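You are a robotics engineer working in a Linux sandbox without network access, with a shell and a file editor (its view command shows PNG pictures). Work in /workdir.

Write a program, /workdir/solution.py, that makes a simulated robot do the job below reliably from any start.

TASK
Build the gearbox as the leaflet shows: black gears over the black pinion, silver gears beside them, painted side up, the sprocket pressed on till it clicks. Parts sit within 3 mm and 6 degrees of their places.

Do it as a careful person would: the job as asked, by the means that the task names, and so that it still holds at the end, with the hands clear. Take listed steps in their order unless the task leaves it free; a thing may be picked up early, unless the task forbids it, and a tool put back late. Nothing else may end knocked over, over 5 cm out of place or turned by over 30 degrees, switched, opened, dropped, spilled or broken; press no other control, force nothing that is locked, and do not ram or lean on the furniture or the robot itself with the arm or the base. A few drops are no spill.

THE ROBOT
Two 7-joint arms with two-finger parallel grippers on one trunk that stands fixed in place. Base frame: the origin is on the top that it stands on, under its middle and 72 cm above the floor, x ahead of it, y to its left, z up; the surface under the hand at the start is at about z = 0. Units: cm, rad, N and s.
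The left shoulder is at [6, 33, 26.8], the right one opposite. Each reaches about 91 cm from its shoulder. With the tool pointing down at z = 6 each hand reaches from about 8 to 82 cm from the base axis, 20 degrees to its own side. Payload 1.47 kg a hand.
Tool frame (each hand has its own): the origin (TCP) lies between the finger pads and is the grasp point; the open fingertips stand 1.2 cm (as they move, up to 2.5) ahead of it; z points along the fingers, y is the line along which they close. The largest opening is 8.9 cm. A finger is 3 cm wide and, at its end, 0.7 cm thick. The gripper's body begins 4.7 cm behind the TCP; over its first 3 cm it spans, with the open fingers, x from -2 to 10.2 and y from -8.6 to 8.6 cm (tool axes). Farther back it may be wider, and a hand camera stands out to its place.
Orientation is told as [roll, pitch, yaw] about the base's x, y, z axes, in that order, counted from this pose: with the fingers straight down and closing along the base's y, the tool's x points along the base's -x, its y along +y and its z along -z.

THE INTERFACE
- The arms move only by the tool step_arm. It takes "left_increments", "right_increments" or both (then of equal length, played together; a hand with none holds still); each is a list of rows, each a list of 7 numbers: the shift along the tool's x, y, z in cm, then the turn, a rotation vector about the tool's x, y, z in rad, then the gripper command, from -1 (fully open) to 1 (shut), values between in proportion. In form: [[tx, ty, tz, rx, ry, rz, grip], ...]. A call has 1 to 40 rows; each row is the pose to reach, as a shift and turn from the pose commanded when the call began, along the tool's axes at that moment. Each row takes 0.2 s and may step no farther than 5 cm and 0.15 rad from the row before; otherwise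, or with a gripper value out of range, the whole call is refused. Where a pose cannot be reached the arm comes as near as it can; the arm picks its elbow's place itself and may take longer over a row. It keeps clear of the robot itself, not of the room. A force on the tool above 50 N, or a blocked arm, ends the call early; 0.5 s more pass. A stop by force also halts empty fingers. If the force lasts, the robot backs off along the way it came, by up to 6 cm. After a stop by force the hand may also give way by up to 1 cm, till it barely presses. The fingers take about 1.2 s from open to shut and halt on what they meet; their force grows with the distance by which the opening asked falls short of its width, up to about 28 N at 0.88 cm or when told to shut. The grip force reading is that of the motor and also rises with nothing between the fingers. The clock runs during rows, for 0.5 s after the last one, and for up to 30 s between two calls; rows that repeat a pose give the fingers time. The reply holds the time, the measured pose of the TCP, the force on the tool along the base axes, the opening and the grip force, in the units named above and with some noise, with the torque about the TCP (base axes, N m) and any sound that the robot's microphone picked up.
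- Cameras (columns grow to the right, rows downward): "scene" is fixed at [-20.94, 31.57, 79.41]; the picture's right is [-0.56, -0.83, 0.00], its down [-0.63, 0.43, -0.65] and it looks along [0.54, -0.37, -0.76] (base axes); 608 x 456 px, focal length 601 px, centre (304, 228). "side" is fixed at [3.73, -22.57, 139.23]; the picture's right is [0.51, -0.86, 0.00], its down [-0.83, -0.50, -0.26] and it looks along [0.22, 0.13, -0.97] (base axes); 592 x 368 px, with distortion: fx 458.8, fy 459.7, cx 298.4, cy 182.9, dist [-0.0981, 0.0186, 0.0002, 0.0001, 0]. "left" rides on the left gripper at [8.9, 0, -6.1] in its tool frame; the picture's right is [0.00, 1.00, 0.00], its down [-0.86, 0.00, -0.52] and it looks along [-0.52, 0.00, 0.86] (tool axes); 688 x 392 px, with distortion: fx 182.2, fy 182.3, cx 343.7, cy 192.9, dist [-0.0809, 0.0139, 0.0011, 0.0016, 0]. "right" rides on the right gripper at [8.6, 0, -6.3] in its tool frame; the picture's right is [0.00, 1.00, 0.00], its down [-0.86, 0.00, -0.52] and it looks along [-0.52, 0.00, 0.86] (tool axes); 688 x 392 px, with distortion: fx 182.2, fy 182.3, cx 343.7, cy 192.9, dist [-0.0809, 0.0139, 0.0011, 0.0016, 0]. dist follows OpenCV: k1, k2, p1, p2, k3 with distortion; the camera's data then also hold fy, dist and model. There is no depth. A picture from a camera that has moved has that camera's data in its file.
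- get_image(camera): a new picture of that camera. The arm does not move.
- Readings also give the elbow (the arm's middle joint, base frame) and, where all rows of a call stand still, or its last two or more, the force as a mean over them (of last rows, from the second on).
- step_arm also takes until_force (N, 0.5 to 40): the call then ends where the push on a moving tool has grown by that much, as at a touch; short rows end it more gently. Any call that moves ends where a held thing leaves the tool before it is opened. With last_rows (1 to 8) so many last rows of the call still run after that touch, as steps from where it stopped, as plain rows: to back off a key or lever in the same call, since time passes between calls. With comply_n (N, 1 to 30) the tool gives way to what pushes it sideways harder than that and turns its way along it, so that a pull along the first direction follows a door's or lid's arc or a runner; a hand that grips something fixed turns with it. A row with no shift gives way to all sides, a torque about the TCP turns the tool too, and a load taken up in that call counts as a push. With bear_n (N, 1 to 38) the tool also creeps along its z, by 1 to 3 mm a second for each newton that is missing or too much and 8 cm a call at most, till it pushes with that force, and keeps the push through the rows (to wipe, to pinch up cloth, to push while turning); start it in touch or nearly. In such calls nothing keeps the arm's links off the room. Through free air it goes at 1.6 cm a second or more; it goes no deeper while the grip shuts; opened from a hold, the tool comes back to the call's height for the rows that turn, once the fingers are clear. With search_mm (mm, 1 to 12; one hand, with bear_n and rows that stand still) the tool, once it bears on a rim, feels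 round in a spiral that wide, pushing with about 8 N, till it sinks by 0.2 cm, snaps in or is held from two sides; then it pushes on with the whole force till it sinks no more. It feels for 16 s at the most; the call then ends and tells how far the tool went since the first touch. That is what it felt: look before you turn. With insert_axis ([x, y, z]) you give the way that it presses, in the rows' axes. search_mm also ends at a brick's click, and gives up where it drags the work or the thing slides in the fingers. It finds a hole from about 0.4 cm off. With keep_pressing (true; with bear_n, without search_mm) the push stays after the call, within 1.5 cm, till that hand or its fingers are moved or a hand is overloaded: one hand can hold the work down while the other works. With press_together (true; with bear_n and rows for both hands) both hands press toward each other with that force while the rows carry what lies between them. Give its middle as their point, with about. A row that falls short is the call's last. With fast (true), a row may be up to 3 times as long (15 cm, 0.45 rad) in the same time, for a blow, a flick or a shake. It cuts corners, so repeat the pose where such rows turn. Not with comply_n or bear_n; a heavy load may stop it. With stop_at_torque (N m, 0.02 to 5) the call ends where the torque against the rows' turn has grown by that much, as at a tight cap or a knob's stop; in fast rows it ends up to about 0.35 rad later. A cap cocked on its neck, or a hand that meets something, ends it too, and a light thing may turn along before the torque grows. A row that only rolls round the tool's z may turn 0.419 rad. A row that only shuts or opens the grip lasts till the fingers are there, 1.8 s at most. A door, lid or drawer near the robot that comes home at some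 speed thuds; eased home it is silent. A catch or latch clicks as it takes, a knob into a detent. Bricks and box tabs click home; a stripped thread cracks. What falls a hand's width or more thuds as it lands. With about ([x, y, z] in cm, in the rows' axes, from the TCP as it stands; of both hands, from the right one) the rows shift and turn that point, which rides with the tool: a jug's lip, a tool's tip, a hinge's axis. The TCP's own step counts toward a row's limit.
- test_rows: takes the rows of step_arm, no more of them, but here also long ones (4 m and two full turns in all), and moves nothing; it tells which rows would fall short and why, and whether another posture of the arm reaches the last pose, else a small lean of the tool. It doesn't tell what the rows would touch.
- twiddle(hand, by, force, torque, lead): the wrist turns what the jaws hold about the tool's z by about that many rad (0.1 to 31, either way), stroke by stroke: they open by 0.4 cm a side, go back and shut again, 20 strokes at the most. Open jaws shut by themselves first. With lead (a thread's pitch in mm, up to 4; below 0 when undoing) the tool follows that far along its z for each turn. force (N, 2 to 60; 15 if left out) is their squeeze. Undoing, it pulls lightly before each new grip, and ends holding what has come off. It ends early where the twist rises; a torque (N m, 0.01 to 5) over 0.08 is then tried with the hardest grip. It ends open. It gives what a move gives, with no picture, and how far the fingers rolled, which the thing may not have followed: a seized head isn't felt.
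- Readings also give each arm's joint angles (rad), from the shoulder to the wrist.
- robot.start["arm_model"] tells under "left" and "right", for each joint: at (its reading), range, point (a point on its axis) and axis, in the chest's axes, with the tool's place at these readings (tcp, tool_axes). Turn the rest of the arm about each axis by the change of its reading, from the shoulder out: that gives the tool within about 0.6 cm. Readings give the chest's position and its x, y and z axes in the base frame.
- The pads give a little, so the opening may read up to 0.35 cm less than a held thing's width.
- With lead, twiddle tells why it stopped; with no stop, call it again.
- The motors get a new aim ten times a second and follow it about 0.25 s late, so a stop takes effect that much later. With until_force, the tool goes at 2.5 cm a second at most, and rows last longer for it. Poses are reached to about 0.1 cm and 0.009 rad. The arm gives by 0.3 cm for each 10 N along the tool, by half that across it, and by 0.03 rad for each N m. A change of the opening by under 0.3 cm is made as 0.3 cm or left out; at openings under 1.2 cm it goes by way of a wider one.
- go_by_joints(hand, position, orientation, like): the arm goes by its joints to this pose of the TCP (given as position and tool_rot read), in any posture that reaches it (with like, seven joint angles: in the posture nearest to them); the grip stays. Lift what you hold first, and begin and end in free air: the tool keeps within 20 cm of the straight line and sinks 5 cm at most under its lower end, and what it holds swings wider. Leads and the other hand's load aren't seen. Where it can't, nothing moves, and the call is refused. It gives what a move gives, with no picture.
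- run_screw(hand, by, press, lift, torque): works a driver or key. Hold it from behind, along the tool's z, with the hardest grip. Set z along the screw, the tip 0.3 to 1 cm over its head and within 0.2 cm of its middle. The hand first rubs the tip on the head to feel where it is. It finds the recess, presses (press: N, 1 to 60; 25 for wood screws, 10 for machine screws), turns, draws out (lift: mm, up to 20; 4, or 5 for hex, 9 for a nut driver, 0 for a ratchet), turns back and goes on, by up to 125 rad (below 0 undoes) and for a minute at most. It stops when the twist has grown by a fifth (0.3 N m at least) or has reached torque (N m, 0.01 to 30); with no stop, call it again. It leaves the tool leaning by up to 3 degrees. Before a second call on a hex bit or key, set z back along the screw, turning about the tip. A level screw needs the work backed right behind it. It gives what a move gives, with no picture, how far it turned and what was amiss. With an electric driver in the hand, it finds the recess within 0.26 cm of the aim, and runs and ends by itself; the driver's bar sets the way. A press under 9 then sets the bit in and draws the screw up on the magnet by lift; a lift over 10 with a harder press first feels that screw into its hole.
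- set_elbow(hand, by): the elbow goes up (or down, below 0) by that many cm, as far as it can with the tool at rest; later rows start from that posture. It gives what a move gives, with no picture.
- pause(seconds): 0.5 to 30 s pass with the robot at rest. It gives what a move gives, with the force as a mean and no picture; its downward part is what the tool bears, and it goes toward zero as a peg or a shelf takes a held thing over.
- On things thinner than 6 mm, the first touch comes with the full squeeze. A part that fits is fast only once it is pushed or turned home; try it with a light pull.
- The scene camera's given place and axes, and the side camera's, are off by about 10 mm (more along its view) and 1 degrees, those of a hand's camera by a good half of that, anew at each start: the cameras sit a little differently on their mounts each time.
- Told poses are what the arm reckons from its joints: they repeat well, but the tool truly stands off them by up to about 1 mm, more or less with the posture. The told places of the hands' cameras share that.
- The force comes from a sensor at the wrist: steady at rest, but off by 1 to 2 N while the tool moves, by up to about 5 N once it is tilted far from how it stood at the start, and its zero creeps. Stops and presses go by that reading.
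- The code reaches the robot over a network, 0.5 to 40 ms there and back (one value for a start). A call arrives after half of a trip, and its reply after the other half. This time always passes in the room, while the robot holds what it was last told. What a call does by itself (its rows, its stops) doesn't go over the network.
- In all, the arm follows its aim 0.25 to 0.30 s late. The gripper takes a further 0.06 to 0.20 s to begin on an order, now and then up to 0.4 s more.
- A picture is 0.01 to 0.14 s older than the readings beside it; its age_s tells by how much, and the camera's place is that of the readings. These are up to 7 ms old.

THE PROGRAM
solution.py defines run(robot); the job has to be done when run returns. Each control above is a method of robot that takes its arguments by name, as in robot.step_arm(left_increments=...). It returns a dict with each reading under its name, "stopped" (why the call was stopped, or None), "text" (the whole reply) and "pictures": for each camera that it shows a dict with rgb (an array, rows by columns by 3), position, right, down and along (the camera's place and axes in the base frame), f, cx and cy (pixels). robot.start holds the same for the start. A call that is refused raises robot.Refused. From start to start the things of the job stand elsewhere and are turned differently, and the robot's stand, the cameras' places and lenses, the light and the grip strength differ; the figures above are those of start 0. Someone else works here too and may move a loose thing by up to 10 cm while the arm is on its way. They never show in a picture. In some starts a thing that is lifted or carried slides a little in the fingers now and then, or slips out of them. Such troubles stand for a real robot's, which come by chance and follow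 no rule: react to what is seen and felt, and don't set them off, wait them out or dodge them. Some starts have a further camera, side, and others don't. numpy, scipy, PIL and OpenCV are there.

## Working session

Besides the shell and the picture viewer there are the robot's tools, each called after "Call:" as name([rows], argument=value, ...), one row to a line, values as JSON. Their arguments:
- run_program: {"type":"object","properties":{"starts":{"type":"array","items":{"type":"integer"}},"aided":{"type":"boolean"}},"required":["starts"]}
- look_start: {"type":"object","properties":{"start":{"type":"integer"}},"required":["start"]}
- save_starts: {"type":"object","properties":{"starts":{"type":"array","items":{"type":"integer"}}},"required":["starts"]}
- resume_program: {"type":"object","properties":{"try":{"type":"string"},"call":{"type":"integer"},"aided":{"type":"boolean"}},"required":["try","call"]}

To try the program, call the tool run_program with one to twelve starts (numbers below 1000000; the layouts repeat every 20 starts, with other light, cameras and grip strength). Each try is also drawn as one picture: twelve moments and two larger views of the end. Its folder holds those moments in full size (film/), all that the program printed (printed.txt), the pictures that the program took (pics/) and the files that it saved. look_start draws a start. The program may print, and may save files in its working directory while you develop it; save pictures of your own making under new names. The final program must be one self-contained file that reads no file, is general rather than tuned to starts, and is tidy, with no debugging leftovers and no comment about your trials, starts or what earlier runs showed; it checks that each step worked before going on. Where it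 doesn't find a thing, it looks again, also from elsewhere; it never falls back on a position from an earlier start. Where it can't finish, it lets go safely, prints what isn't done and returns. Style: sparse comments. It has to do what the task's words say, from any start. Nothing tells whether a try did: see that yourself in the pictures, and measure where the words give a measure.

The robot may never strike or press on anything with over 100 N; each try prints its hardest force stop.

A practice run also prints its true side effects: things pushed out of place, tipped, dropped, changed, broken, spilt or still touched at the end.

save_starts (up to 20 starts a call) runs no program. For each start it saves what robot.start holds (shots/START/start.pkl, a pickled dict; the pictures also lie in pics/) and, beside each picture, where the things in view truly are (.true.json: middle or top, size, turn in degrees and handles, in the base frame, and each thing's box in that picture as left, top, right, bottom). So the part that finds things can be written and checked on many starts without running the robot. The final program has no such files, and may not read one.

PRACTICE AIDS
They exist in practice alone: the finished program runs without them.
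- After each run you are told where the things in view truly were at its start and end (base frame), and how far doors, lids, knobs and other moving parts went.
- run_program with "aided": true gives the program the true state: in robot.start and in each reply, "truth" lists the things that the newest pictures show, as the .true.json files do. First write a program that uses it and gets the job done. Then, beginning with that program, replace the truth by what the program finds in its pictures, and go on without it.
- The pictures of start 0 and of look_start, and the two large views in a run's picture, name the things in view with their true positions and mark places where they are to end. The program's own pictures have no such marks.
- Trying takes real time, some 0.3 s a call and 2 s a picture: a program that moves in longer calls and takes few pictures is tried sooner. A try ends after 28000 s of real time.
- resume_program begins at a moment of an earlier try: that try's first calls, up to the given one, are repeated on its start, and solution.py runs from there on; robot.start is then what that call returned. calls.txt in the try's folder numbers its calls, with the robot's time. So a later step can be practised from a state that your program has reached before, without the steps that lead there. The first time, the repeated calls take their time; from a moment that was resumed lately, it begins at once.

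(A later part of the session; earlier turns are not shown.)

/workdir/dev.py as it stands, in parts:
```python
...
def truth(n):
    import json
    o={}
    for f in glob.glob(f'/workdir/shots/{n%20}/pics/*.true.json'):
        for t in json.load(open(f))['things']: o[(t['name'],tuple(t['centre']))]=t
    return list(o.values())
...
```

```bash
cd /workdir && ls && ls src runs && cat src/a_head.py src/b_view.py
```

```text
dev.py
explore_lib.py
geo.py
lib2.py
mos.py
pics
runs
shots
sol.py
solution.py
src
start0
t.py
tmp
runs:
002_start0
003_start0
004_start0
005_start0
006_start0
007_start0
008_start0
009_start0
010_start0
011_start0
012_start0
013_start0
014_start0
015_start0
016_start0
017_start0
018_start0
019_start20
019_start21
020_start22
020_start23
020_start24
020_start25
020_start26
020_start27
020_start28
020_start29
020_start30
021_start31
021_start32
021_start33
021_start34
021_start35
021_start36
021_start37
021_start38
021_start39

src:
a_head.py
b_view.py
c_shapes.py
d_match.py
"""Builds the gearbox: survey with both hand cameras, then fetch, measure, seat and check each part."""
import cv2
import numpy as np
from scipy import ndimage
from scipy.optimize import least_squares
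from scipy.spatial.transform import Rotation

HANDS = ("left", "right")
UP = np.array([0.0, 0.0, 1.0])
TOOL_DOWN = np.diag([-1.0, 1.0, -1.0])


class Trouble(Exception):
    """A step did not work."""


def turn(vector):
    return Rotation.from_rotvec(vector).as_matrix()


def turn_vector(matrix):
    return Rotation.from_matrix(matrix).as_rotvec()


def unit(v):
    return v / np.maximum(np.linalg.norm(v, axis=-1, keepdims=True), 1e-9)


def wrap(angle):
    return (angle + np.pi) % (2 * np.pi) - np.pi


def heading(angle):
    return np.stack([np.cos(angle), np.sin(angle), 0 * angle], -1)


def finger_reach(opening):
    """How far the fingertips stand ahead of the TCP."""
    return np.sqrt(5.5 ** 2 - (opening / 2 - 0.9) ** 2) - 3.0


# ---------------------------------------------------------------- pictures

class View:
    """A picture of a hand camera, with the pose of camera and tool."""

    def __init__(self, picture, mount, opening):
        self.rgb = picture["rgb"]
        self.focal = np.array([picture["f"], picture.get("fy", picture["f"])])
        self.centre = np.array([picture["cx"], picture["cy"]])
        self.dist = np.array(picture.get("dist", np.zeros(5)), float)
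        self.opening = opening
        origin, axes = camera_pose(picture)
        self.tool_axes = axes @ mount.told_axes.T
        self.tcp = origin - self.tool_axes @ mount.told_origin
        self.set_mount(mount)

    def set_mount(self, mount):
        self.origin = self.tcp + self.tool_axes @ mount.origin
        self.axes = self.tool_axes @ mount.axes
        self.free = np.ones(self.rgb.shape[:2], np.uint8)
        for side in (-1, 1):
            inner, tip = self.opening / 2 - 0.05, finger_reach(self.opening) + 0.1
            corners = [(x * w, side * y, z) for x in (-1, 1) for w, y, z in (
                (1.1, inner, tip), (1.1, inner + 0.8, tip), (1.6, inner, -1.5), (1.6, inner + 1.5, 0.3),
                (1.9, inner + 2.6, -1.8), (2.2, inner + 4.0, -4.7), (1.6, inner, -4.7))]
            outline = self.project(self.tcp + np.array(corners) @ self.tool_axes.T)
            cv2.fillConvexPoly(self.free, cv2.convexHull(np.int32(outline)), 0)
        self.free[int(0.8 * len(self.free)):] = 0

    def project(self, points):
        q = (points - self.origin) @ self.axes
        depth = np.maximum(q[..., 2], 1e-3)
        x, y = q[..., 0] / depth, q[..., 1] / depth
        k1, k2, p1, p2 = self.dist[:4]
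        r2 = np.minimum(x * x + y * y, 9.0)
        gain = 1 + r2 * (k1 + k2 * r2)
        u = x * gain + 2 * p1 * x * y + p2 * (r2 + 2 * x * x)
        v = y * gain + 2 * p2 * x * y + p1 * (r2 + 2 * y * y)
        return np.clip(np.stack([u, v], -1) * self.focal + self.centre, -3000, 3000)

    def sights(self, pixels):
        """Unit rays in the camera's own axes."""
        matrix = np.array([[self.focal[0], 0, self.centre[0]], [0, self.focal[1], self.centre[1]], [0, 0, 1]])
        flat = cv2.undistortPointsIter(np.float64(pixels).reshape(-1, 1, 2), matrix, self.dist, None, None,
                                       (3, 30, 1e-6)).reshape(-1, 2)
        return unit(np.c_[flat, np.ones(len(flat))])

    def sample(self, image, points):
        """Values of image where the points (rows x columns x 3) appear, and which of them can be seen."""
        at = np.float32(self.project(points))
        seen = cv2.remap(self.free, at, None, cv2.INTER_NEAREST) > 0
        return cv2.remap(image, at, None, cv2.INTER_LINEAR, borderMode=cv2.BORDER_REPLICATE), seen


def camera_pose(picture):
    u, _, v = np.linalg.svd(np.array([picture["right"], picture["down"], picture["along"]], float).T)
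    return np.array(picture["position"], float), u @ v


class Mount:
    """Where a camera sits on its tool: as told, and as calibrated."""

    def __init__(self, picture, tcp, tool_axes):
        origin, axes = camera_pose(picture)
        self.told_origin, self.told_axes = tool_axes.T @ (origin - tcp), tool_axes.T @ axes
        self.adjust(np.zeros(6))

    def adjust(self, change):
        self.origin, self.axes = self.told_origin + change[:3], turn(change[3:6]) @ self.told_axes


def plan_grid(low, high, per_cm, z=0.0):
    """Points of a level plane; rows run along x, columns along y."""
    x, y = np.meshgrid(np.arange(low[0], high[0], 1 / per_cm), np.arange(low[1], high[1], 1 / per_cm), indexing="ij")
    return np.stack([x, y, np.full_like(x, z)], -1)


def match_features(views):
    """Pairs of rays to the same spot of the table, as (view, view, ray, ray) arrays."""
    sift, found = cv2.SIFT_create(1500, contrastThreshold=0.008), []
    for view in views:
        grid = plan_grid(view.tcp[:2] - 24, view.tcp[:2] + 24, 10, 0.7)
        grey, seen = view.sample(cv2.cvtColor(view.rgb, cv2.COLOR_RGB2GRAY), grid)
        keys, descriptors = sift.detectAndCompute(grey, cv2.erode(np.uint8(seen), np.ones((9, 9))))
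        spots = grid[0, 0] + np.array([(k.pt[1] - 0.25, k.pt[0] - 0.25, 0) for k in keys]) / 10
        found.append((spots, descriptors, unit((spots - view.origin) @ view.axes)))
    pairs = []
    for i, (spots_a, descriptors_a, rays_a) in enumerate(found):
        for j, (spots_b, descriptors_b, rays_b) in enumerate(found[:i]):
            near = np.uint8(np.linalg.norm(spots_a[:, None] - spots_b, axis=2) < 5)
            for best in cv2.BFMatcher().knnMatch(descriptors_a, descriptors_b, k=2, mask=near):
                if len(best) == 2 and best[0].distance < 0.7 * best[1].distance:
                    pairs.append((i, j, rays_a[best[0].queryIdx], rays_b[best[0].trainIdx]))
    if len(pairs) < 60:
        raise Trouble("too little is seen to calibrate a hand camera")
    return [np.array(column) for column in zip(*pairs)]


def calibrate(mount, views):
    """Corrects the mount so that the views agree and the table lies at z = 0; returns the board's height."""
    first, second, rays_a, rays_b = match_features(views)
    tcps, tools = np.array([v.tcp for v in views]), np.array([v.tool_axes for v in views])

    def geometry(change):
        mount.adjust(change)
        origins, axes = tcps + tools @ mount.origin, tools @ mount.axes
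        a, b = np.einsum("nij,nj->ni", axes[first], rays_a), np.einsum("nij,nj->ni", axes[second], rays_b)
        base = origins[second] - origins[first]
        across_a, across_b, normal = np.cross(base, a), np.cross(base, b), np.cross(a, b)
        miss = views[0].focal[0] * (across_a * b).sum(1) / np.sqrt((across_a ** 2 + across_b ** 2).sum(1))
        height = origins[first, 2] + a[:, 2] * (across_b * normal).sum(1) / ((normal ** 2).sum(1) + 1e-9)
        return miss, height

    change, sizes = np.zeros(6), [1, 1, 1, 0.03, 0.03, 0.03]
    for scale in (4, 1.5, 0.5):
        change = least_squares(lambda c: np.r_[geometry(c * [1, 1, 0, 1, 1, 1])[0], c[2]], change,
                               loss="cauchy", f_scale=scale, x_scale=sizes).x
    miss, height = geometry(change)
    levels = np.arange(-3, 5, 0.05)
    votes = np.exp(-0.5 * ((height[abs(miss) < 1, None] - levels) / 0.15) ** 2).sum(0)
    peaks = levels[(votes == ndimage.maximum_filter1d(votes, 21)) & (votes > 0.2 * votes.max())]
    table = (abs(miss) < 1) & (abs(height - peaks[0]) < 0.4)

    def errors(c):
        miss, height = geometry(c)
        return np.r_[miss, 4 * height[table]]

    change[2] += peaks[0]
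    change = least_squares(errors, change, loss="cauchy", f_scale=0.5, x_scale=sizes).x
    miss, height = geometry(change)
    for view in views:
        view.set_mount(mount)
    return height[(abs(miss) < 1) & (height > 0.8) & (height < 2.2)]
```

```bash
cd /workdir && cat src/c_shapes.py src/d_match.py dev.py
```

```text
# ---------------------------------------------------------------- shapes of the parts

COLOURS = {
    "ground": (174, 152, 115), "steel": (150, 146, 138), "steel side": (105, 98, 88), "black": (62, 58, 55),
    "black side": (38, 35, 32), "hole": (58, 50, 40), "through": (80, 68, 50), "red": (185, 72, 62),
    "yellow": (200, 165, 65), "blue": (55, 85, 165), "green": (55, 130, 75), "bronze": (190, 135, 70),
    "bronze side": (125, 88, 42), "race": (170, 164, 155), "cast": (170, 167, 152), "cast side": (135, 130, 115),
    "floor": (150, 146, 130), "drum side": (66, 60, 52), "end": (150, 146, 138), "bore": (45, 42, 38)}
LABELS = {name: i for i, name in enumerate(COLOURS)}
PALETTE = np.float32(list(COLOURS.values()))
CIRCLE = heading(np.linspace(0, 2 * np.pi, 28, endpoint=False)) * 1.004


def ring(radius, z, x=0.0, y=0.0):
    return CIRCLE * radius + (x, y, z)


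class Shape:
    """Stacked cylinders and holes about the z axis of a part; its origin is the middle of its foot."""

    def __init__(self, solids, holes=(), rim=0.5):
        self.rim = rim
        self.solids = [self.prism(*solid) for solid in solids]
        self.holes = [self.prism(*hole) for hole in holes]
        self.points = np.concatenate([np.r_[low, high] for low, high, _, _ in self.solids])
        self.height = self.points[:, 2].max()
        self.radius = np.hypot(*self.points[:, :2].T).max()

    @staticmethod
    def prism(circles, z0, z1, side, face):
        circles = [(circles,)] if np.isscalar(circles) else circles
        low, high = (np.concatenate([ring(c[0], z, *c[1:]) for c in circles]) for z in (z0, z1))
        return low, high, LABELS[side], LABELS[face]

    def outlines(self, view, pose):
        """(convex polygon in the picture, label) from back to front."""
        place, axes = pose
        eye = (view.origin - place) @ axes
        prisms = sorted(self.solids, key=lambda s: -abs((s[0][0, 2] + s[1][0, 2]) / 2 - eye[2])) + self.holes
        pixels = np.float32(view.project(place + np.concatenate([np.r_[p[0], p[1]] for p in prisms]) @ axes.T))
        drawn, at = [], 0
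        for i, (low, high, side, face) in enumerate(prisms):
            far, near = pixels[at:at + len(low)], pixels[at + len(low):at + 2 * len(low)]
            at += 2 * len(low)
            if eye[2] < low[0, 2]:
                far, near = near, far
            end_seen = not low[0, 2] < eye[2] < high[0, 2]
            if i < len(self.solids):
                drawn.append((cv2.convexHull(np.r_[far, near]), side))
                if end_seen:
                    drawn.append((cv2.convexHull(near), face))
            elif end_seen:
                drawn.append((cv2.convexHull(near), side))
                area, both = cv2.intersectConvexConvex(cv2.convexHull(near), cv2.convexHull(far))
                if area > 0:
                    drawn.append((both, face))
        return drawn


def gear_shape(paint, body, width):
    face, side = ("black", "black side") if body == "black" else ("steel", "steel side")
    return Shape([(width / 2 + 0.05, 0.0, 1.05, side, face), (min(1.57, width / 2 - 0.08), 1.05, 1.06, paint, paint),
                  (1.12, 1.05, 1.4, side, face)], [(0.77, 0.0, 1.4, "hole", "through")])


GEAR_WIDTHS = {("red", "silver"): 5.6, ("yellow", "black"): 3.1, ("yellow", "silver"): 4.9, ("blue", "black"): 3.7,
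               ("blue", "silver"): 4.3, ("green", "black"): 4.5, ("green", "silver"): 3.5}
# Places along the case's axis, from the plain shaft's bore.
PINION_AT, DRUM_AT, POSTS_AT = 4.2, -5.0, (8.2, -8.2)
LUGS = [(7.5, -6.39), (-7.5, -6.43), (11.0, -3.08), (-11.0, -3.5), (11.0, 3.5), (-11.0, 3.1), (8.1, 6.21), (-6.1, 6.2)]

SHAPES = {f"{paint} {body} gear": gear_shape(paint, body, width) for (paint, body), width in GEAR_WIDTHS.items()}
SHAPES["spacer"] = Shape([(1.1, 0, 0.7, "bronze side", "bronze")], [(0.78, 0, 0.7, "hole", "through")])
SHAPES["bearing"] = Shape([(1.6, 0.02, 0.88, "steel side", "race"), (1.38, 0.01, 0.02, "red", "red"),
                           (1.38, 0.88, 0.89, "red", "red"), (0.97, 0, 0.01, "race", "race"),
                           (0.97, 0.89, 0.9, "race", "race")], [(0.74, 0, 0.9, "hole", "through")])
SHAPES["sprocket"] = Shape([(2.55, 0, 0.6, "black side", "black"), (1.3, 0.6, 1.1, "black side", "black")],
                           [(0.62, 0, 1.1, "bore", "through")])
SHAPES["dowel"] = Shape([(0.4, 0, 2.2, "steel side", "end")], rim=0.35)
SHAPES["pinion shaft"] = Shape([(0.55, 0, 1.7, "steel side", "end"), (1.25, 1.7, 2.9, "black side", "black"),
                                (1.05, 2.9, 3.3, "red", "red"), (0.7, 3.3, 9.4, "steel side", "end")])
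SHAPES["plain shaft"] = Shape([(0.55, 0, 1.6, "steel side", "end"), (1.05, 1.6, 2.0, "steel side", "steel"),
                               (0.7, 2.0, 9.4, "steel side", "steel"), (0.55, 9.4, 10.8, "steel side", "end")])
SHAPES["shift drum"] = Shape([(0.55, 0, 1.7, "steel side", "end"), (1.6, 1.7, 7.8, "drum side", "steel"),
                              (0.6, 7.8, 9.8, "steel side", "end")])
SHAPES["bridge"] = Shape(
    [([(0.85, 8.2), (2.0, 4.2), (2.0, 0), (0.85, -8.2)], 0, 0.5, "cast side", "floor")]
    + [([(r, x)], 0.5, 0.9, "cast side", "cast") for r, x in ((0.9, 8.2), (2.07, 4.2), (2.07, 0), (1.1, -5), (0.9, -8.2))],
    [([(1.63, x)], 0.35, 0.9, "cast side", "floor") for x in (4.2, 0)]
    + [([(1.16, x)], 0, 0.35, "cast side", "through") for x in (4.2, 0)]
    + [([(r, x)], 0, 0.9, "hole", "through") for r, x in ((0.45, 8.2), (0.7, -5), (0.45, -8.2))])
SHAPES["case"] = Shape([([(0.72, *lug)], 2.5, 2.5, "cast", "cast") for lug in LUGS]
                       + [([(0.27, *lug)], 2.55, 2.55, "bore", "bore") for lug in LUGS], rim=0.0)


# ---------------------------------------------------------------- matching shapes to pictures

# Brightness counts for less than hue, as metal may glare or go dark.
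TONES = np.float32([[0.15, 1, 0.5], [0.15, -1, 0.5], [0.15, 0, -1]])


def wood_gain(views):
    """Channel gains that give the board its usual colour."""
    pixels = []
    for view in views:
        colours, seen = view.sample(view.rgb, plan_grid(view.tcp[:2] - 15, view.tcp[:2] + 15, 2, 1.5))
        pixels.append(colours[seen] + 1.0)
    pixels = np.concatenate(pixels)
    blueness = pixels[:, 2] / pixels[:, 1]
    return np.float32(PALETTE[0] / np.median(pixels[blueness < np.quantile(blueness, 0.45)], 0))


class Patch:
    """The piece of a view round a shape's pose, where drawings of the shape are compared with it."""

    def __init__(self, view, shape, pose, slack):
        self.view, self.shape = view, shape
        corners = view.project(pose[0] + shape.points @ pose[1].T)
        self.scale = view.focal[0] / max((pose[0] - view.origin) @ view.axes[:, 2], 5.0)
        self.pad = int(self.scale * (slack + 0.6)) + 2
        size = np.array(view.free.shape[::-1])
        self.low = np.clip(np.int32(corners.min(0)) - self.pad, 0, size)
        self.high = np.clip(np.int32(corners.max(0)) + self.pad + 1, 0, size)
        window = np.s_[self.low[1]:self.high[1], self.low[0]:self.high[0]]
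        self.colours = view.rgb[window] * view.gain
        self.free = np.float32(view.free[window])
        self.usable = self.free.sum() > 60 and min(self.free.shape) > 8

    def labels(self, pose, fine):
        image = np.zeros(fine * np.array(self.free.shape), np.uint8)
        for polygon, label in self.shape.outlines(self.view, pose):
            corners = ((polygon.reshape(-1, 2) - self.low + 0.5) * fine - 0.5) * 16
            cv2.fillConvexPoly(image, np.int32(corners.round()), label, cv2.LINE_8, 4)
        return image

    def shrink(self, image, blur):
        return cv2.GaussianBlur(cv2.resize(image, self.free.shape[::-1], interpolation=cv2.INTER_AREA), (0, 0), blur)

    def draw(self, labels, palette, blur=0.7):
        return self.shrink(np.take(palette, labels, axis=0), blur)

    def region(self, labels):
        """Weights: the shape and a rim round it, as far as the fingers leave them in sight."""
        inside = np.uint8(cv2.resize(np.uint8(labels > 0) * 255, self.free.shape[::-1],
                                     interpolation=cv2.INTER_AREA) < 128)
        return self.free * (cv2.distanceTransform(inside, cv2.DIST_L2, 3) <= self.shape.rim * self.scale)

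    def detail(self, image, weights):
        """An image less its local mean."""
        width = max(2.5, 0.9 * self.scale)
        mean = cv2.GaussianBlur(image * weights[..., None], (0, 0), width).reshape(image.shape)
        return image - mean / (cv2.GaussianBlur(weights, (0, 0), width)[..., None] + 1e-4)

    def likeness(self, pose):
        """For each shift of the drawing by up to pad pixels, how alike it is to the picture (1 at best)."""
        labels = self.labels(pose, 2)
        weights = self.region(labels)
        if weights.sum() < 20:
            return None
        palette = PALETTE.copy()
        palette[0] = np.median(self.colours[self.free > 0][::3], 0)
        drawing = self.detail(self.draw(labels, palette) @ TONES, np.ones_like(weights)) * weights[..., None]
        picture = self.detail(self.colours @ TONES, self.free) * self.free[..., None]
        picture = cv2.copyMakeBorder(picture, *[self.pad] * 4, cv2.BORDER_CONSTANT)
        rows, columns = np.nonzero(weights)
        r0, r1, c0, c1 = rows.min(), rows.max() + 1, columns.min(), columns.max() + 1
        picture = picture[r0:r1 + 2 * self.pad, c0:c1 + 2 * self.pad]
        common = cv2.matchTemplate(picture, drawing[r0:r1, c0:c1], cv2.TM_CCORR)
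        energy = cv2.matchTemplate((picture ** 2).sum(2), weights[r0:r1, c0:c1], cv2.TM_CCORR)
        return 2 * common / (energy + (drawing ** 2).sum() + 1)

    def linearise(self, pose, nudged, blur):
        """Normal equations for the nudges, with the colours fitted anew; also the share explained."""
        labels = self.labels(pose, 4)
        weights = self.region(labels)
        inside = weights > 0
        if inside.sum() < 20:
            return None
        used = np.flatnonzero(np.bincount(labels.ravel()))
        covers = np.stack([self.shrink(np.float32(labels == k), np.hypot(blur, 0.6)) for k in used], -1)
        picture = cv2.GaussianBlur(self.colours, (0, 0), blur) @ TONES
        expected = PALETTE[used] @ TONES
        basis = covers[inside]
        palette = np.zeros_like(PALETTE)
        palette[used] = expected + np.linalg.solve(basis.T @ basis + 0.5 * np.eye(len(used)),
                                                   basis.T @ (picture[inside] - basis @ expected))
        drawing = np.float32(covers @ palette[used])
        error = self.detail(picture - drawing, weights)[inside]
        size = (error ** 2).sum(1)
        noise = np.median(size) + 4
        trust = np.repeat(1 / (1 + size / (4 * noise)), 3) / noise
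        slopes = np.stack([self.detail(self.draw(self.labels(other, 4), palette, np.hypot(blur, 0.6)) - drawing,
                                       weights)[inside].ravel() for other in nudged] or [0 * trust], 1)
        explained = 1 - size.sum() / ((self.detail(picture, weights)[inside] ** 2).sum() + 4 * len(size))
        return slopes.T @ (slopes * trust[:, None]), slopes.T @ (trust * error.ravel()), explained, palette


def best_views(views, point, count):
    """The views that show a point best."""
    ranked = []
    for view in views:
        column, row = np.int32(view.project(point))
        if 8 <= row < view.free.shape[0] and 8 <= column < view.free.shape[1] - 8 and view.free[row, column]:
            sight = point - view.origin
            ranked.append((np.linalg.norm(sight) / max(-unit(sight)[2], 0.05), view))
    return [view for _, view in sorted(ranked, key=lambda pair: pair[0])[:count]]


def scan(shape, views, pose, shifts):
    """How alike the views are to the shape at each shift (n x 3) of a pose."""
    middle = pose[0] + pose[1] @ shape.points.mean(0)
    scores = []
    for view in views:
        patch = Patch(view, shape, pose, 1.2 * np.linalg.norm(shifts, axis=1).max())
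        likeness = patch.likeness(pose) if patch.usable else None
        if likeness is not None:
            moved = view.project(middle + shifts) - view.project(middle) + patch.pad
            scores.append(ndimage.map_coordinates(likeness, moved.T[::-1], order=1))
    return np.sum(scores, 0) / len(scores) if scores else np.zeros(len(shifts))


def lattice(*axes):
    return np.stack(np.meshgrid(*axes, indexing="ij"), -1).reshape(-1, len(axes)).astype(float)


def span(half, step):
    return np.arange(-half, half + 1e-6, step)


def refine(shape, views, pose, shifts=(), turns=(), blurs=(1.5, 1.0, 0.6, 0.5, 0.5)):
    """Adjusts a pose along the given directions and about the given axes; returns it with the share explained."""
    patches = [patch for patch in (Patch(view, shape, pose, 0.6) for view in views) if patch.usable]
    middle = shape.points.mean(0)
    lever = max(shape.radius, shape.height / 2)
    moves = np.array([np.r_[0.05 * unit(np.array(d, float)), 0, 0, 0] for d in shifts]
                     + [np.r_[0, 0, 0, 0.06 / lever * unit(np.array(a, float))] for a in turns]).reshape(-1, 6)

    def moved(change):
        axes = turn(change[3:]) @ pose[1]
        return pose[0] + change[:3] + (pose[1] - axes) @ middle, axes

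    terms = []
    for i, blur in enumerate(blurs):
        sign = (-1) ** i
        terms = [patch.linearise(pose, [moved(sign * move) for move in moves], blur) for patch in patches]
        terms = [term for term in terms if term is not None]
        if not terms:
            return pose, 0.0
        if len(moves):
            step = np.linalg.solve(sum(t[0] for t in terms) + 0.05 * np.eye(len(moves)), sum(t[1] for t in terms))
            step *= 1.3 / max(1.0, abs(step).max() / 5)
            pose = moved(sign * step @ moves)
    refine.terms = terms
    return pose, float(np.mean([t[2] for t in terms]))

import sys,glob,pickle,time,importlib,numpy as np,cv2,os
np.set_printoptions(suppress=True,linewidth=220,precision=2)
def build(out='sol.py'):
    s=''.join(open(f).read() for f in sorted(glob.glob('/workdir/src/*.py')))
    open('/workdir/'+out,'w').write(s.rstrip('\n')+'\n')
build()
import sol
from sol import *
from geo import grid
GOOD=[n for n in range(20,40) if n not in (24,27,31)]
def truth(n):
    import json
    o={}
    for f in glob.glob(f'/workdir/shots/{n%20}/pics/*.true.json'):
        for t in json.load(open(f))['things']: o[(t['name'],tuple(t['centre']))]=t
    return list(o.values())
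def load(n,cache=True):
    s,L=pickle.load(open(glob.glob(f'/workdir/runs/0[12][019]_start{n}/log.pkl')[0],'rb'))
    V={};M={}
    f=f'/workdir/tmp/mount{n}.pkl'
    for h in HANDS:
        M[h]=Mount(s['pictures'][h],np.array(s[h+'_position']),Rotation.from_euler('xyz',s[h+'_tool_rot']).as_matrix()@TOOL_DOWN)
        V[h]=[View(p,M[h],r[h+'_opening']) for t,c,p,r,T in L if c==h]
    if cache and os.path.exists(f):
        c=pickle.load(open(f,'rb'))
        for h in HANDS:
            M[h].origin,M[h].axes=c[h]
            for v in V[h]: v.set_mount(M[h])
    else:
        for h in HANDS:
            t=time.time();b=calibrate(M[h],V[h])
            print(n,h,M[h].origin-M[h].told_origin,np.degrees(turn_vector(M[h].axes@M[h].told_axes.T)),len(b),np.median(b).round(3),round(time.time()-t,1))
        pickle.dump({h:(M[h].origin,M[h].axes) for h in HANDS},open(f,'wb'))
    return V,M
def loadg(n):
    V,M=load(n)
    for h in HANDS:
        g=wood_gain(V[h])
        for v in V[h]: v.gain=g
    return V['left']+V['right']
def tname(t):
    n=t['name'].replace(' ringed','')
    return {'bronze spacer':'spacer','ball bearing':'bearing','dowel pin':'dowel','drive sprocket':'sprocket','bearing plate':'bridge','gearbox case':'case'}.get(n,n)
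def overlay(shape,view,pose,size=200):
    p=Patch(view,shape,pose,0.3)
    if not p.usable: return np.zeros((size,2*size,3),np.uint8)
    a=np.clip(p.colours,0,255).astype(np.uint8)[:,:,::-1];k=size/max(a.shape[:2])
    a=cv2.resize(a,None,fx=k,fy=k,interpolation=cv2.INTER_CUBIC)
    b=a.copy();l=cv2.resize(p.labels(pose,8),a.shape[1::-1],interpolation=cv2.INTER_NEAREST)
    e=(l!=np.roll(l,1,0))|(l!=np.roll(l,1,1));b[e]=(255,0,255)
    return np.hstack([a,b])
```

```bash
cd /workdir && cat lib2.py geo.py mos.py solution.py; ls shots shots/0 shots/0/pics; python3 -c "
from dev import *
for t in truth(20): print(t)
"
```

```text
import numpy as np, cv2, pickle
from scipy.spatial.transform import Rotation as Rot
R0=np.diag([-1.,1,-1])
def rpy(r,p,y): return Rot.from_euler('xyz',[r,p,y]).as_matrix()@R0
def tip(w): return 1.2+np.sqrt(5.5**2-(w/2-0.9)**2)-4.204
def G(w): return float(np.clip(1-2*w/8.88,-1,1))
def extra(r): return [l[:200] for l in r['text'].split('\n') if not l.startswith(('left','right','chest','time','stopped','stops so'))]
class Bot:
    def __init__(s,robot):
        s.r=robot; s.last=robot.start; s.log=[]
        s.cmd={h:s.pose(h) for h in ('left','right')}; s.g={'left':-1,'right':-1}; s.k={'left':1,'right':1}
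    def pose(s,h):
        return np.array(s.last[h+'_position'],float), rpy(*s.last[h+'_tool_rot'])
    def go(s,h,p,R=None,g=None,step=4.0,hold=1,free=True,**kw):
        p0,Rc=s.cmd[h]; p=np.array(p,float)
        if R is None: R=s.R
        s.R=R
        if g is None: g=s.g[h]
        s.g[h]=g
        d=Rc.T@(p-p0); w=Rot.from_matrix(Rc.T@R).as_rotvec()
        n=int(max(1,np.ceil(np.linalg.norm(d)/step),np.ceil(np.linalg.norm(w)/0.14)))
        rows=[list(d*i/n)+list(w*i/n)+[g] for i in range(1,n+1)]
        rows+= [rows[-1]]*hold
        s.last=s.r.step_arm(**{h+'_increments':rows},**kw)
        p1,R1=s.pose(h)
        if s.last['stopped'] or 'comply_n' in kw or 'bear_n' in kw:
            s.cmd[h]=(p1,R1); s.k[h]=0
        elif free and not kw:
            s.k[h]+=1; a=1/s.k[h]
            if np.linalg.norm(p1-p)>0.3: a=1; s.k[h]=1; print('SHORT',p,p1,s.last['text'][-300:])
            s.cmd[h]=(p+a*(p1-p),Rot.from_rotvec(a*Rot.from_matrix(R1@R.T).as_rotvec()).as_matrix()@R)
        else: s.cmd[h]=(p,R)
        return s.last
    def bear(s,h,f,n=15,**kw):
        s.last=s.r.step_arm(**{h+'_increments':[[0,0,0,0,0,0,s.g[h]]]*n},bear_n=f,**kw)
        s.cmd[h]=s.pose(h); s.k[h]=0
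        return s.last
    def snap(s,cam,tag=''):
        r=s.r.get_image(camera=cam)
        s.log.append((tag,cam,r['pictures'][cam],{k:v for k,v in s.last.items() if k not in('pictures','text')}))
        return r
    def save(s): pickle.dump(s.log,open('log.pkl','wb'))
import numpy as np, cv2, json, pickle
from scipy.spatial.transform import Rotation as Rot
def ray(p, uv):
    uv=np.asarray(uv,float).reshape(-1,1,2)
    K=np.array([[p['f'],0,p['cx']],[0,p.get('fy',p['f']),p['cy']],[0,0,1]])
    n=cv2.undistortPointsIter(uv,K,np.array(p.get('dist',[0,0,0,0,0]),float),None,None,(3,50,1e-9)).reshape(-1,2)
    return n[:,:1]*np.array(p['right'])+n[:,1:]*np.array(p['down'])+np.array(p['along'])
def hit(p,uv,z):
    d=ray(p,uv); o=np.array(p['position'])
    return o+d*((z-o[2])/d[:,2:])
def tri(ps,uvs):
    A=np.zeros((3,3));b=np.zeros(3)
    for p,uv in zip(ps,uvs):
        d=ray(p,uv)[0];d/=np.linalg.norm(d);M=np.eye(3)-np.outer(d,d);A+=M;b+=M@np.array(p['position'])
    return np.linalg.solve(A,b)
def proj(p,P):
    Rm=np.array([p['right'],p['down'],p['along']]); q=(np.asarray(P,float)-p['position'])@Rm.T
    x=q[...,0]/q[...,2];y=q[...,1]/q[...,2];k=p.get('dist',[0]*5);r2=x*x+y*y;s=1+k[0]*r2+k[1]*r2*r2
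    xd=x*s+2*k[2]*x*y+k[3]*(r2+2*x*x);yd=y*s+k[2]*(r2+2*y*y)+2*k[3]*x*y
    return np.stack([p['f']*xd+p['cx'],p.get('fy',p['f'])*yd+p['cy']],-1)
def ortho(p,c,hx,hy,s):
    y,x=np.meshgrid(c[1]+hy-np.arange(int(2*hy*s))/s,c[0]+hx-np.arange(int(2*hx*s))/s)
    m=proj(p,np.stack([x,y,np.full_like(x,c[2])],-1)).astype(np.float32)
    return cv2.remap(p['rgb'],m[...,0],m[...,1],cv2.INTER_CUBIC)[:,:,::-1]
def grid(ims,n):
    h=max(i.shape[0] for i in ims);w=max(i.shape[1] for i in ims)
    ims=[cv2.copyMakeBorder(np.ascontiguousarray(i),0,h-i.shape[0],0,w-i.shape[1],cv2.BORDER_CONSTANT) for i in ims]
    while len(ims)%n: ims.append(np.zeros_like(ims[0]))
    return np.vstack([np.hstack(ims[i:i+n]) for i in range(0,len(ims),n)])
from dev import *
ims=[]
for n in GOOD:
    V,M=load(n,False)
    g=plan_grid((6,-56),(60,52),7,2.3)
    S=[]
    for h in HANDS:
        for v in V[h]:
            im,ok=v.sample(v.rgb,g);im=im.astype(np.float32)
            d=unit(g-v.origin)
            ok&=d[...,2]<-0.62
            im[~ok]=np.nan;S.append(im)
    import warnings;warnings.simplefilter('ignore')
    m=np.nan_to_num(np.nanmedian(S,0)).astype(np.uint8)[::-1,::-1,::-1].copy()
    cv2.putText(m,str(n),(5,20),0,0.7,(255,255,255),2)
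    ims.append(m)
cv2.imwrite('tmp/m0.png',grid(ims[:6],2));cv2.imwrite('tmp/m1.png',grid(ims[6:12],2));cv2.imwrite('tmp/m2.png',grid(ims[12:],2))
import numpy as np, cv2, pickle
from scipy.spatial.transform import Rotation as Rot
R0=np.diag([-1.,1,-1])
def rpy(r,p,y): return Rot.from_euler('xyz',[r,p,y]).as_matrix()@R0
def run(robot):
    last=robot.start; log=[]
    st={h:np.r_[last[h+'_position'],last[h+'_tool_rot'][2]] for h in ('left','right')}
    R={h:rpy(*last[h+'_tool_rot']) for h in st}
    def go(t):
        n=int(max(max(np.linalg.norm(t[h][:3]-st[h][:3])/4.5,abs(t[h][3]-st[h][3])/0.14) for h in t))+1
        kw={}
        for h in t:
            rows=[]
            for i in list(range(1,n+1))+[n,n]:
                q=st[h]+(t[h]-st[h])*i/n
                rows.append(list(R[h].T@(q[:3]-st[h][:3]))+list(Rot.from_matrix(R[h].T@rpy(0,0,q[3])).as_rotvec())+[-1])
            kw[h+'_increments']=rows; st[h]=t[h]; R[h]=rpy(0,0,t[h][3])
        r=robot.step_arm(**kw)
        if r['stopped'] or 'reach' in r['text']: print(r['text'])
        return r
    P=[(40,8,-90),(26,-4,-90),(42,-16,-90),(30,-28,-90),(42,-40,-90)]
    Q=[(31,-42,-180),(36,-26,-180),(22,-12,-180),(36,4,-180)]
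    truth={}
    for a,b in list(zip(P,P[::-1]))+list(zip(Q,Q[::-1])):
        r=go({'right':np.array([a[0],a[1],18,np.radians(a[2])]),'left':np.array([b[0],-b[1],18,-np.radians(b[2])])})
        for h in ('right','left'):
            g=robot.get_image(camera=h)
            log.append(('survey',h,g['pictures'][h],{k:v for k,v in r.items() if k not in('pictures','text','truth')},g.get('truth')))
    pickle.dump((robot.start,log),open('log.pkl','wb'))
shots:
0
1
10
11
12
13
14
15
16
17
18
19
2
3
4
5
6
7
8
9

shots/0:
pics
start.pkl

shots/0/pics:
000_left.json
000_left.png
000_left.true.json
000_right.json
000_right.png
000_right.true.json
000_scene.json
000_scene.png
000_scene.true.json
000_side.json
000_side.png
000_side.true.json
{'name': 'pinion shaft', 'centre': [44.0, 0.0, 6.6], 'size': [2.4, 2.4, 9.4], 'yaw': -90.0, 'tilt': 0, 'foot_top_z': [1.9, 11.3], 'box': [261, 162, 282, 185]}
{'name': 'plain shaft', 'centre': [44.0, -6.0, 7.3], 'size': [2.1, 2.1, 10.8], 'yaw': -90.0, 'tilt': 0, 'foot_top_z': [1.9, 12.7], 'box': [230, 163, 256, 188]}
{'name': 'red ringed silver gear', 'centre': [16.5, 20.1, 0.7], 'size': [5.6, 5.6, 1.4], 'yaw': -167.0, 'tilt': 0, 'foot_top_z': [0.0, 1.4], 'box': [348, 2, 382, 44]}
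{'name': 'yellow ringed silver gear', 'centre': [33.5, 10.5, 2.2], 'size': [4.9, 4.9, 1.4], 'yaw': -90.0, 'tilt': 0, 'foot_top_z': [1.5, 2.9], 'box': [305, 106, 330, 132]}
{'name': 'yellow ringed black gear', 'centre': [27.6, 13.0, 2.2], 'size': [3.1, 3.1, 1.4], 'yaw': 110.0, 'tilt': 0, 'foot_top_z': [1.5, 2.9], 'box': [319, 79, 337, 98]}
{'name': 'blue ringed silver gear', 'centre': [36.4, 18.4, 2.2], 'size': [4.3, 4.3, 1.4], 'yaw': 47.0, 'tilt': 0, 'foot_top_z': [1.5, 2.9], 'box': [343, 121, 365, 143]}
{'name': 'blue ringed black gear', 'centre': [33.6, -34.7, 2.2], 'size': [3.7, 3.7, 1.4], 'yaw': -85.0, 'tilt': 0, 'foot_top_z': [1.5, 2.9], 'box': [119, 117, 143, 137]}
{'name': 'green ringed silver gear', 'centre': [36.5, -24.2, 2.2], 'size': [3.5, 3.5, 1.4], 'yaw': 25.0, 'tilt': 0, 'foot_top_z': [1.5, 2.9], 'box': [166, 128, 186, 146]}
{'name': 'green ringed black gear', 'centre': [45.4, 16.5, 2.2], 'size': [4.5, 4.5, 1.4], 'yaw': -76.0, 'tilt': 0, 'foot_top_z': [1.5, 2.9], 'box': [335, 160, 355, 179]}
{'name': 'bronze spacer', 'centre': [50.2, 23.3, 1.9], 'size': [2.2, 2.2, 0.7], 'yaw': -117.0, 'tilt': 0, 'foot_top_z': [1.5, 2.2], 'box': [367, 182, 375, 190]}
{'name': 'dowel pin', 'centre': [24.0, -22.8, 3.0], 'size': [0.8, 0.8, 2.2], 'yaw': -90.0, 'tilt': 0, 'foot_top_z': [1.9, 4.1], 'box': [146, 74, 157, 80]}
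{'name': 'ball bearing', 'centre': [49.1, -28.0, 2.0], 'size': [3.2, 3.2, 0.9], 'yaw': 12.0, 'tilt': 0, 'foot_top_z': [1.5, 2.4], 'box': [176, 177, 190, 190]}
{'name': 'bronze spacer', 'centre': [18.6, 11.6, 0.4], 'size': [2.2, 2.2, 0.7], 'yaw': 45.0, 'tilt': 0, 'foot_top_z': [0.0, 0.7], 'box': [313, 30, 326, 45]}
{'name': 'dowel pin', 'centre': [24.0, -27.0, 3.0], 'size': [0.8, 0.8, 2.2], 'yaw': -90.0, 'tilt': 0, 'foot_top_z': [1.9, 4.1], 'box': [127, 75, 138, 81]}
{'name': 'ball bearing', 'centre': [20.3, -25.6, 1.4], 'size': [3.2, 3.2, 0.9], 'yaw': 82.0, 'tilt': 48, 'foot_top_z': [-0.3, 3.1], 'box': [128, 49, 148, 65]}
{'name': 'shift drum', 'centre': [44.0, -12.5, 6.8], 'size': [3.2, 3.2, 9.8], 'yaw': -90.0, 'tilt': 0, 'foot_top_z': [1.9, 11.7], 'box': [203, 162, 232, 186]}
```

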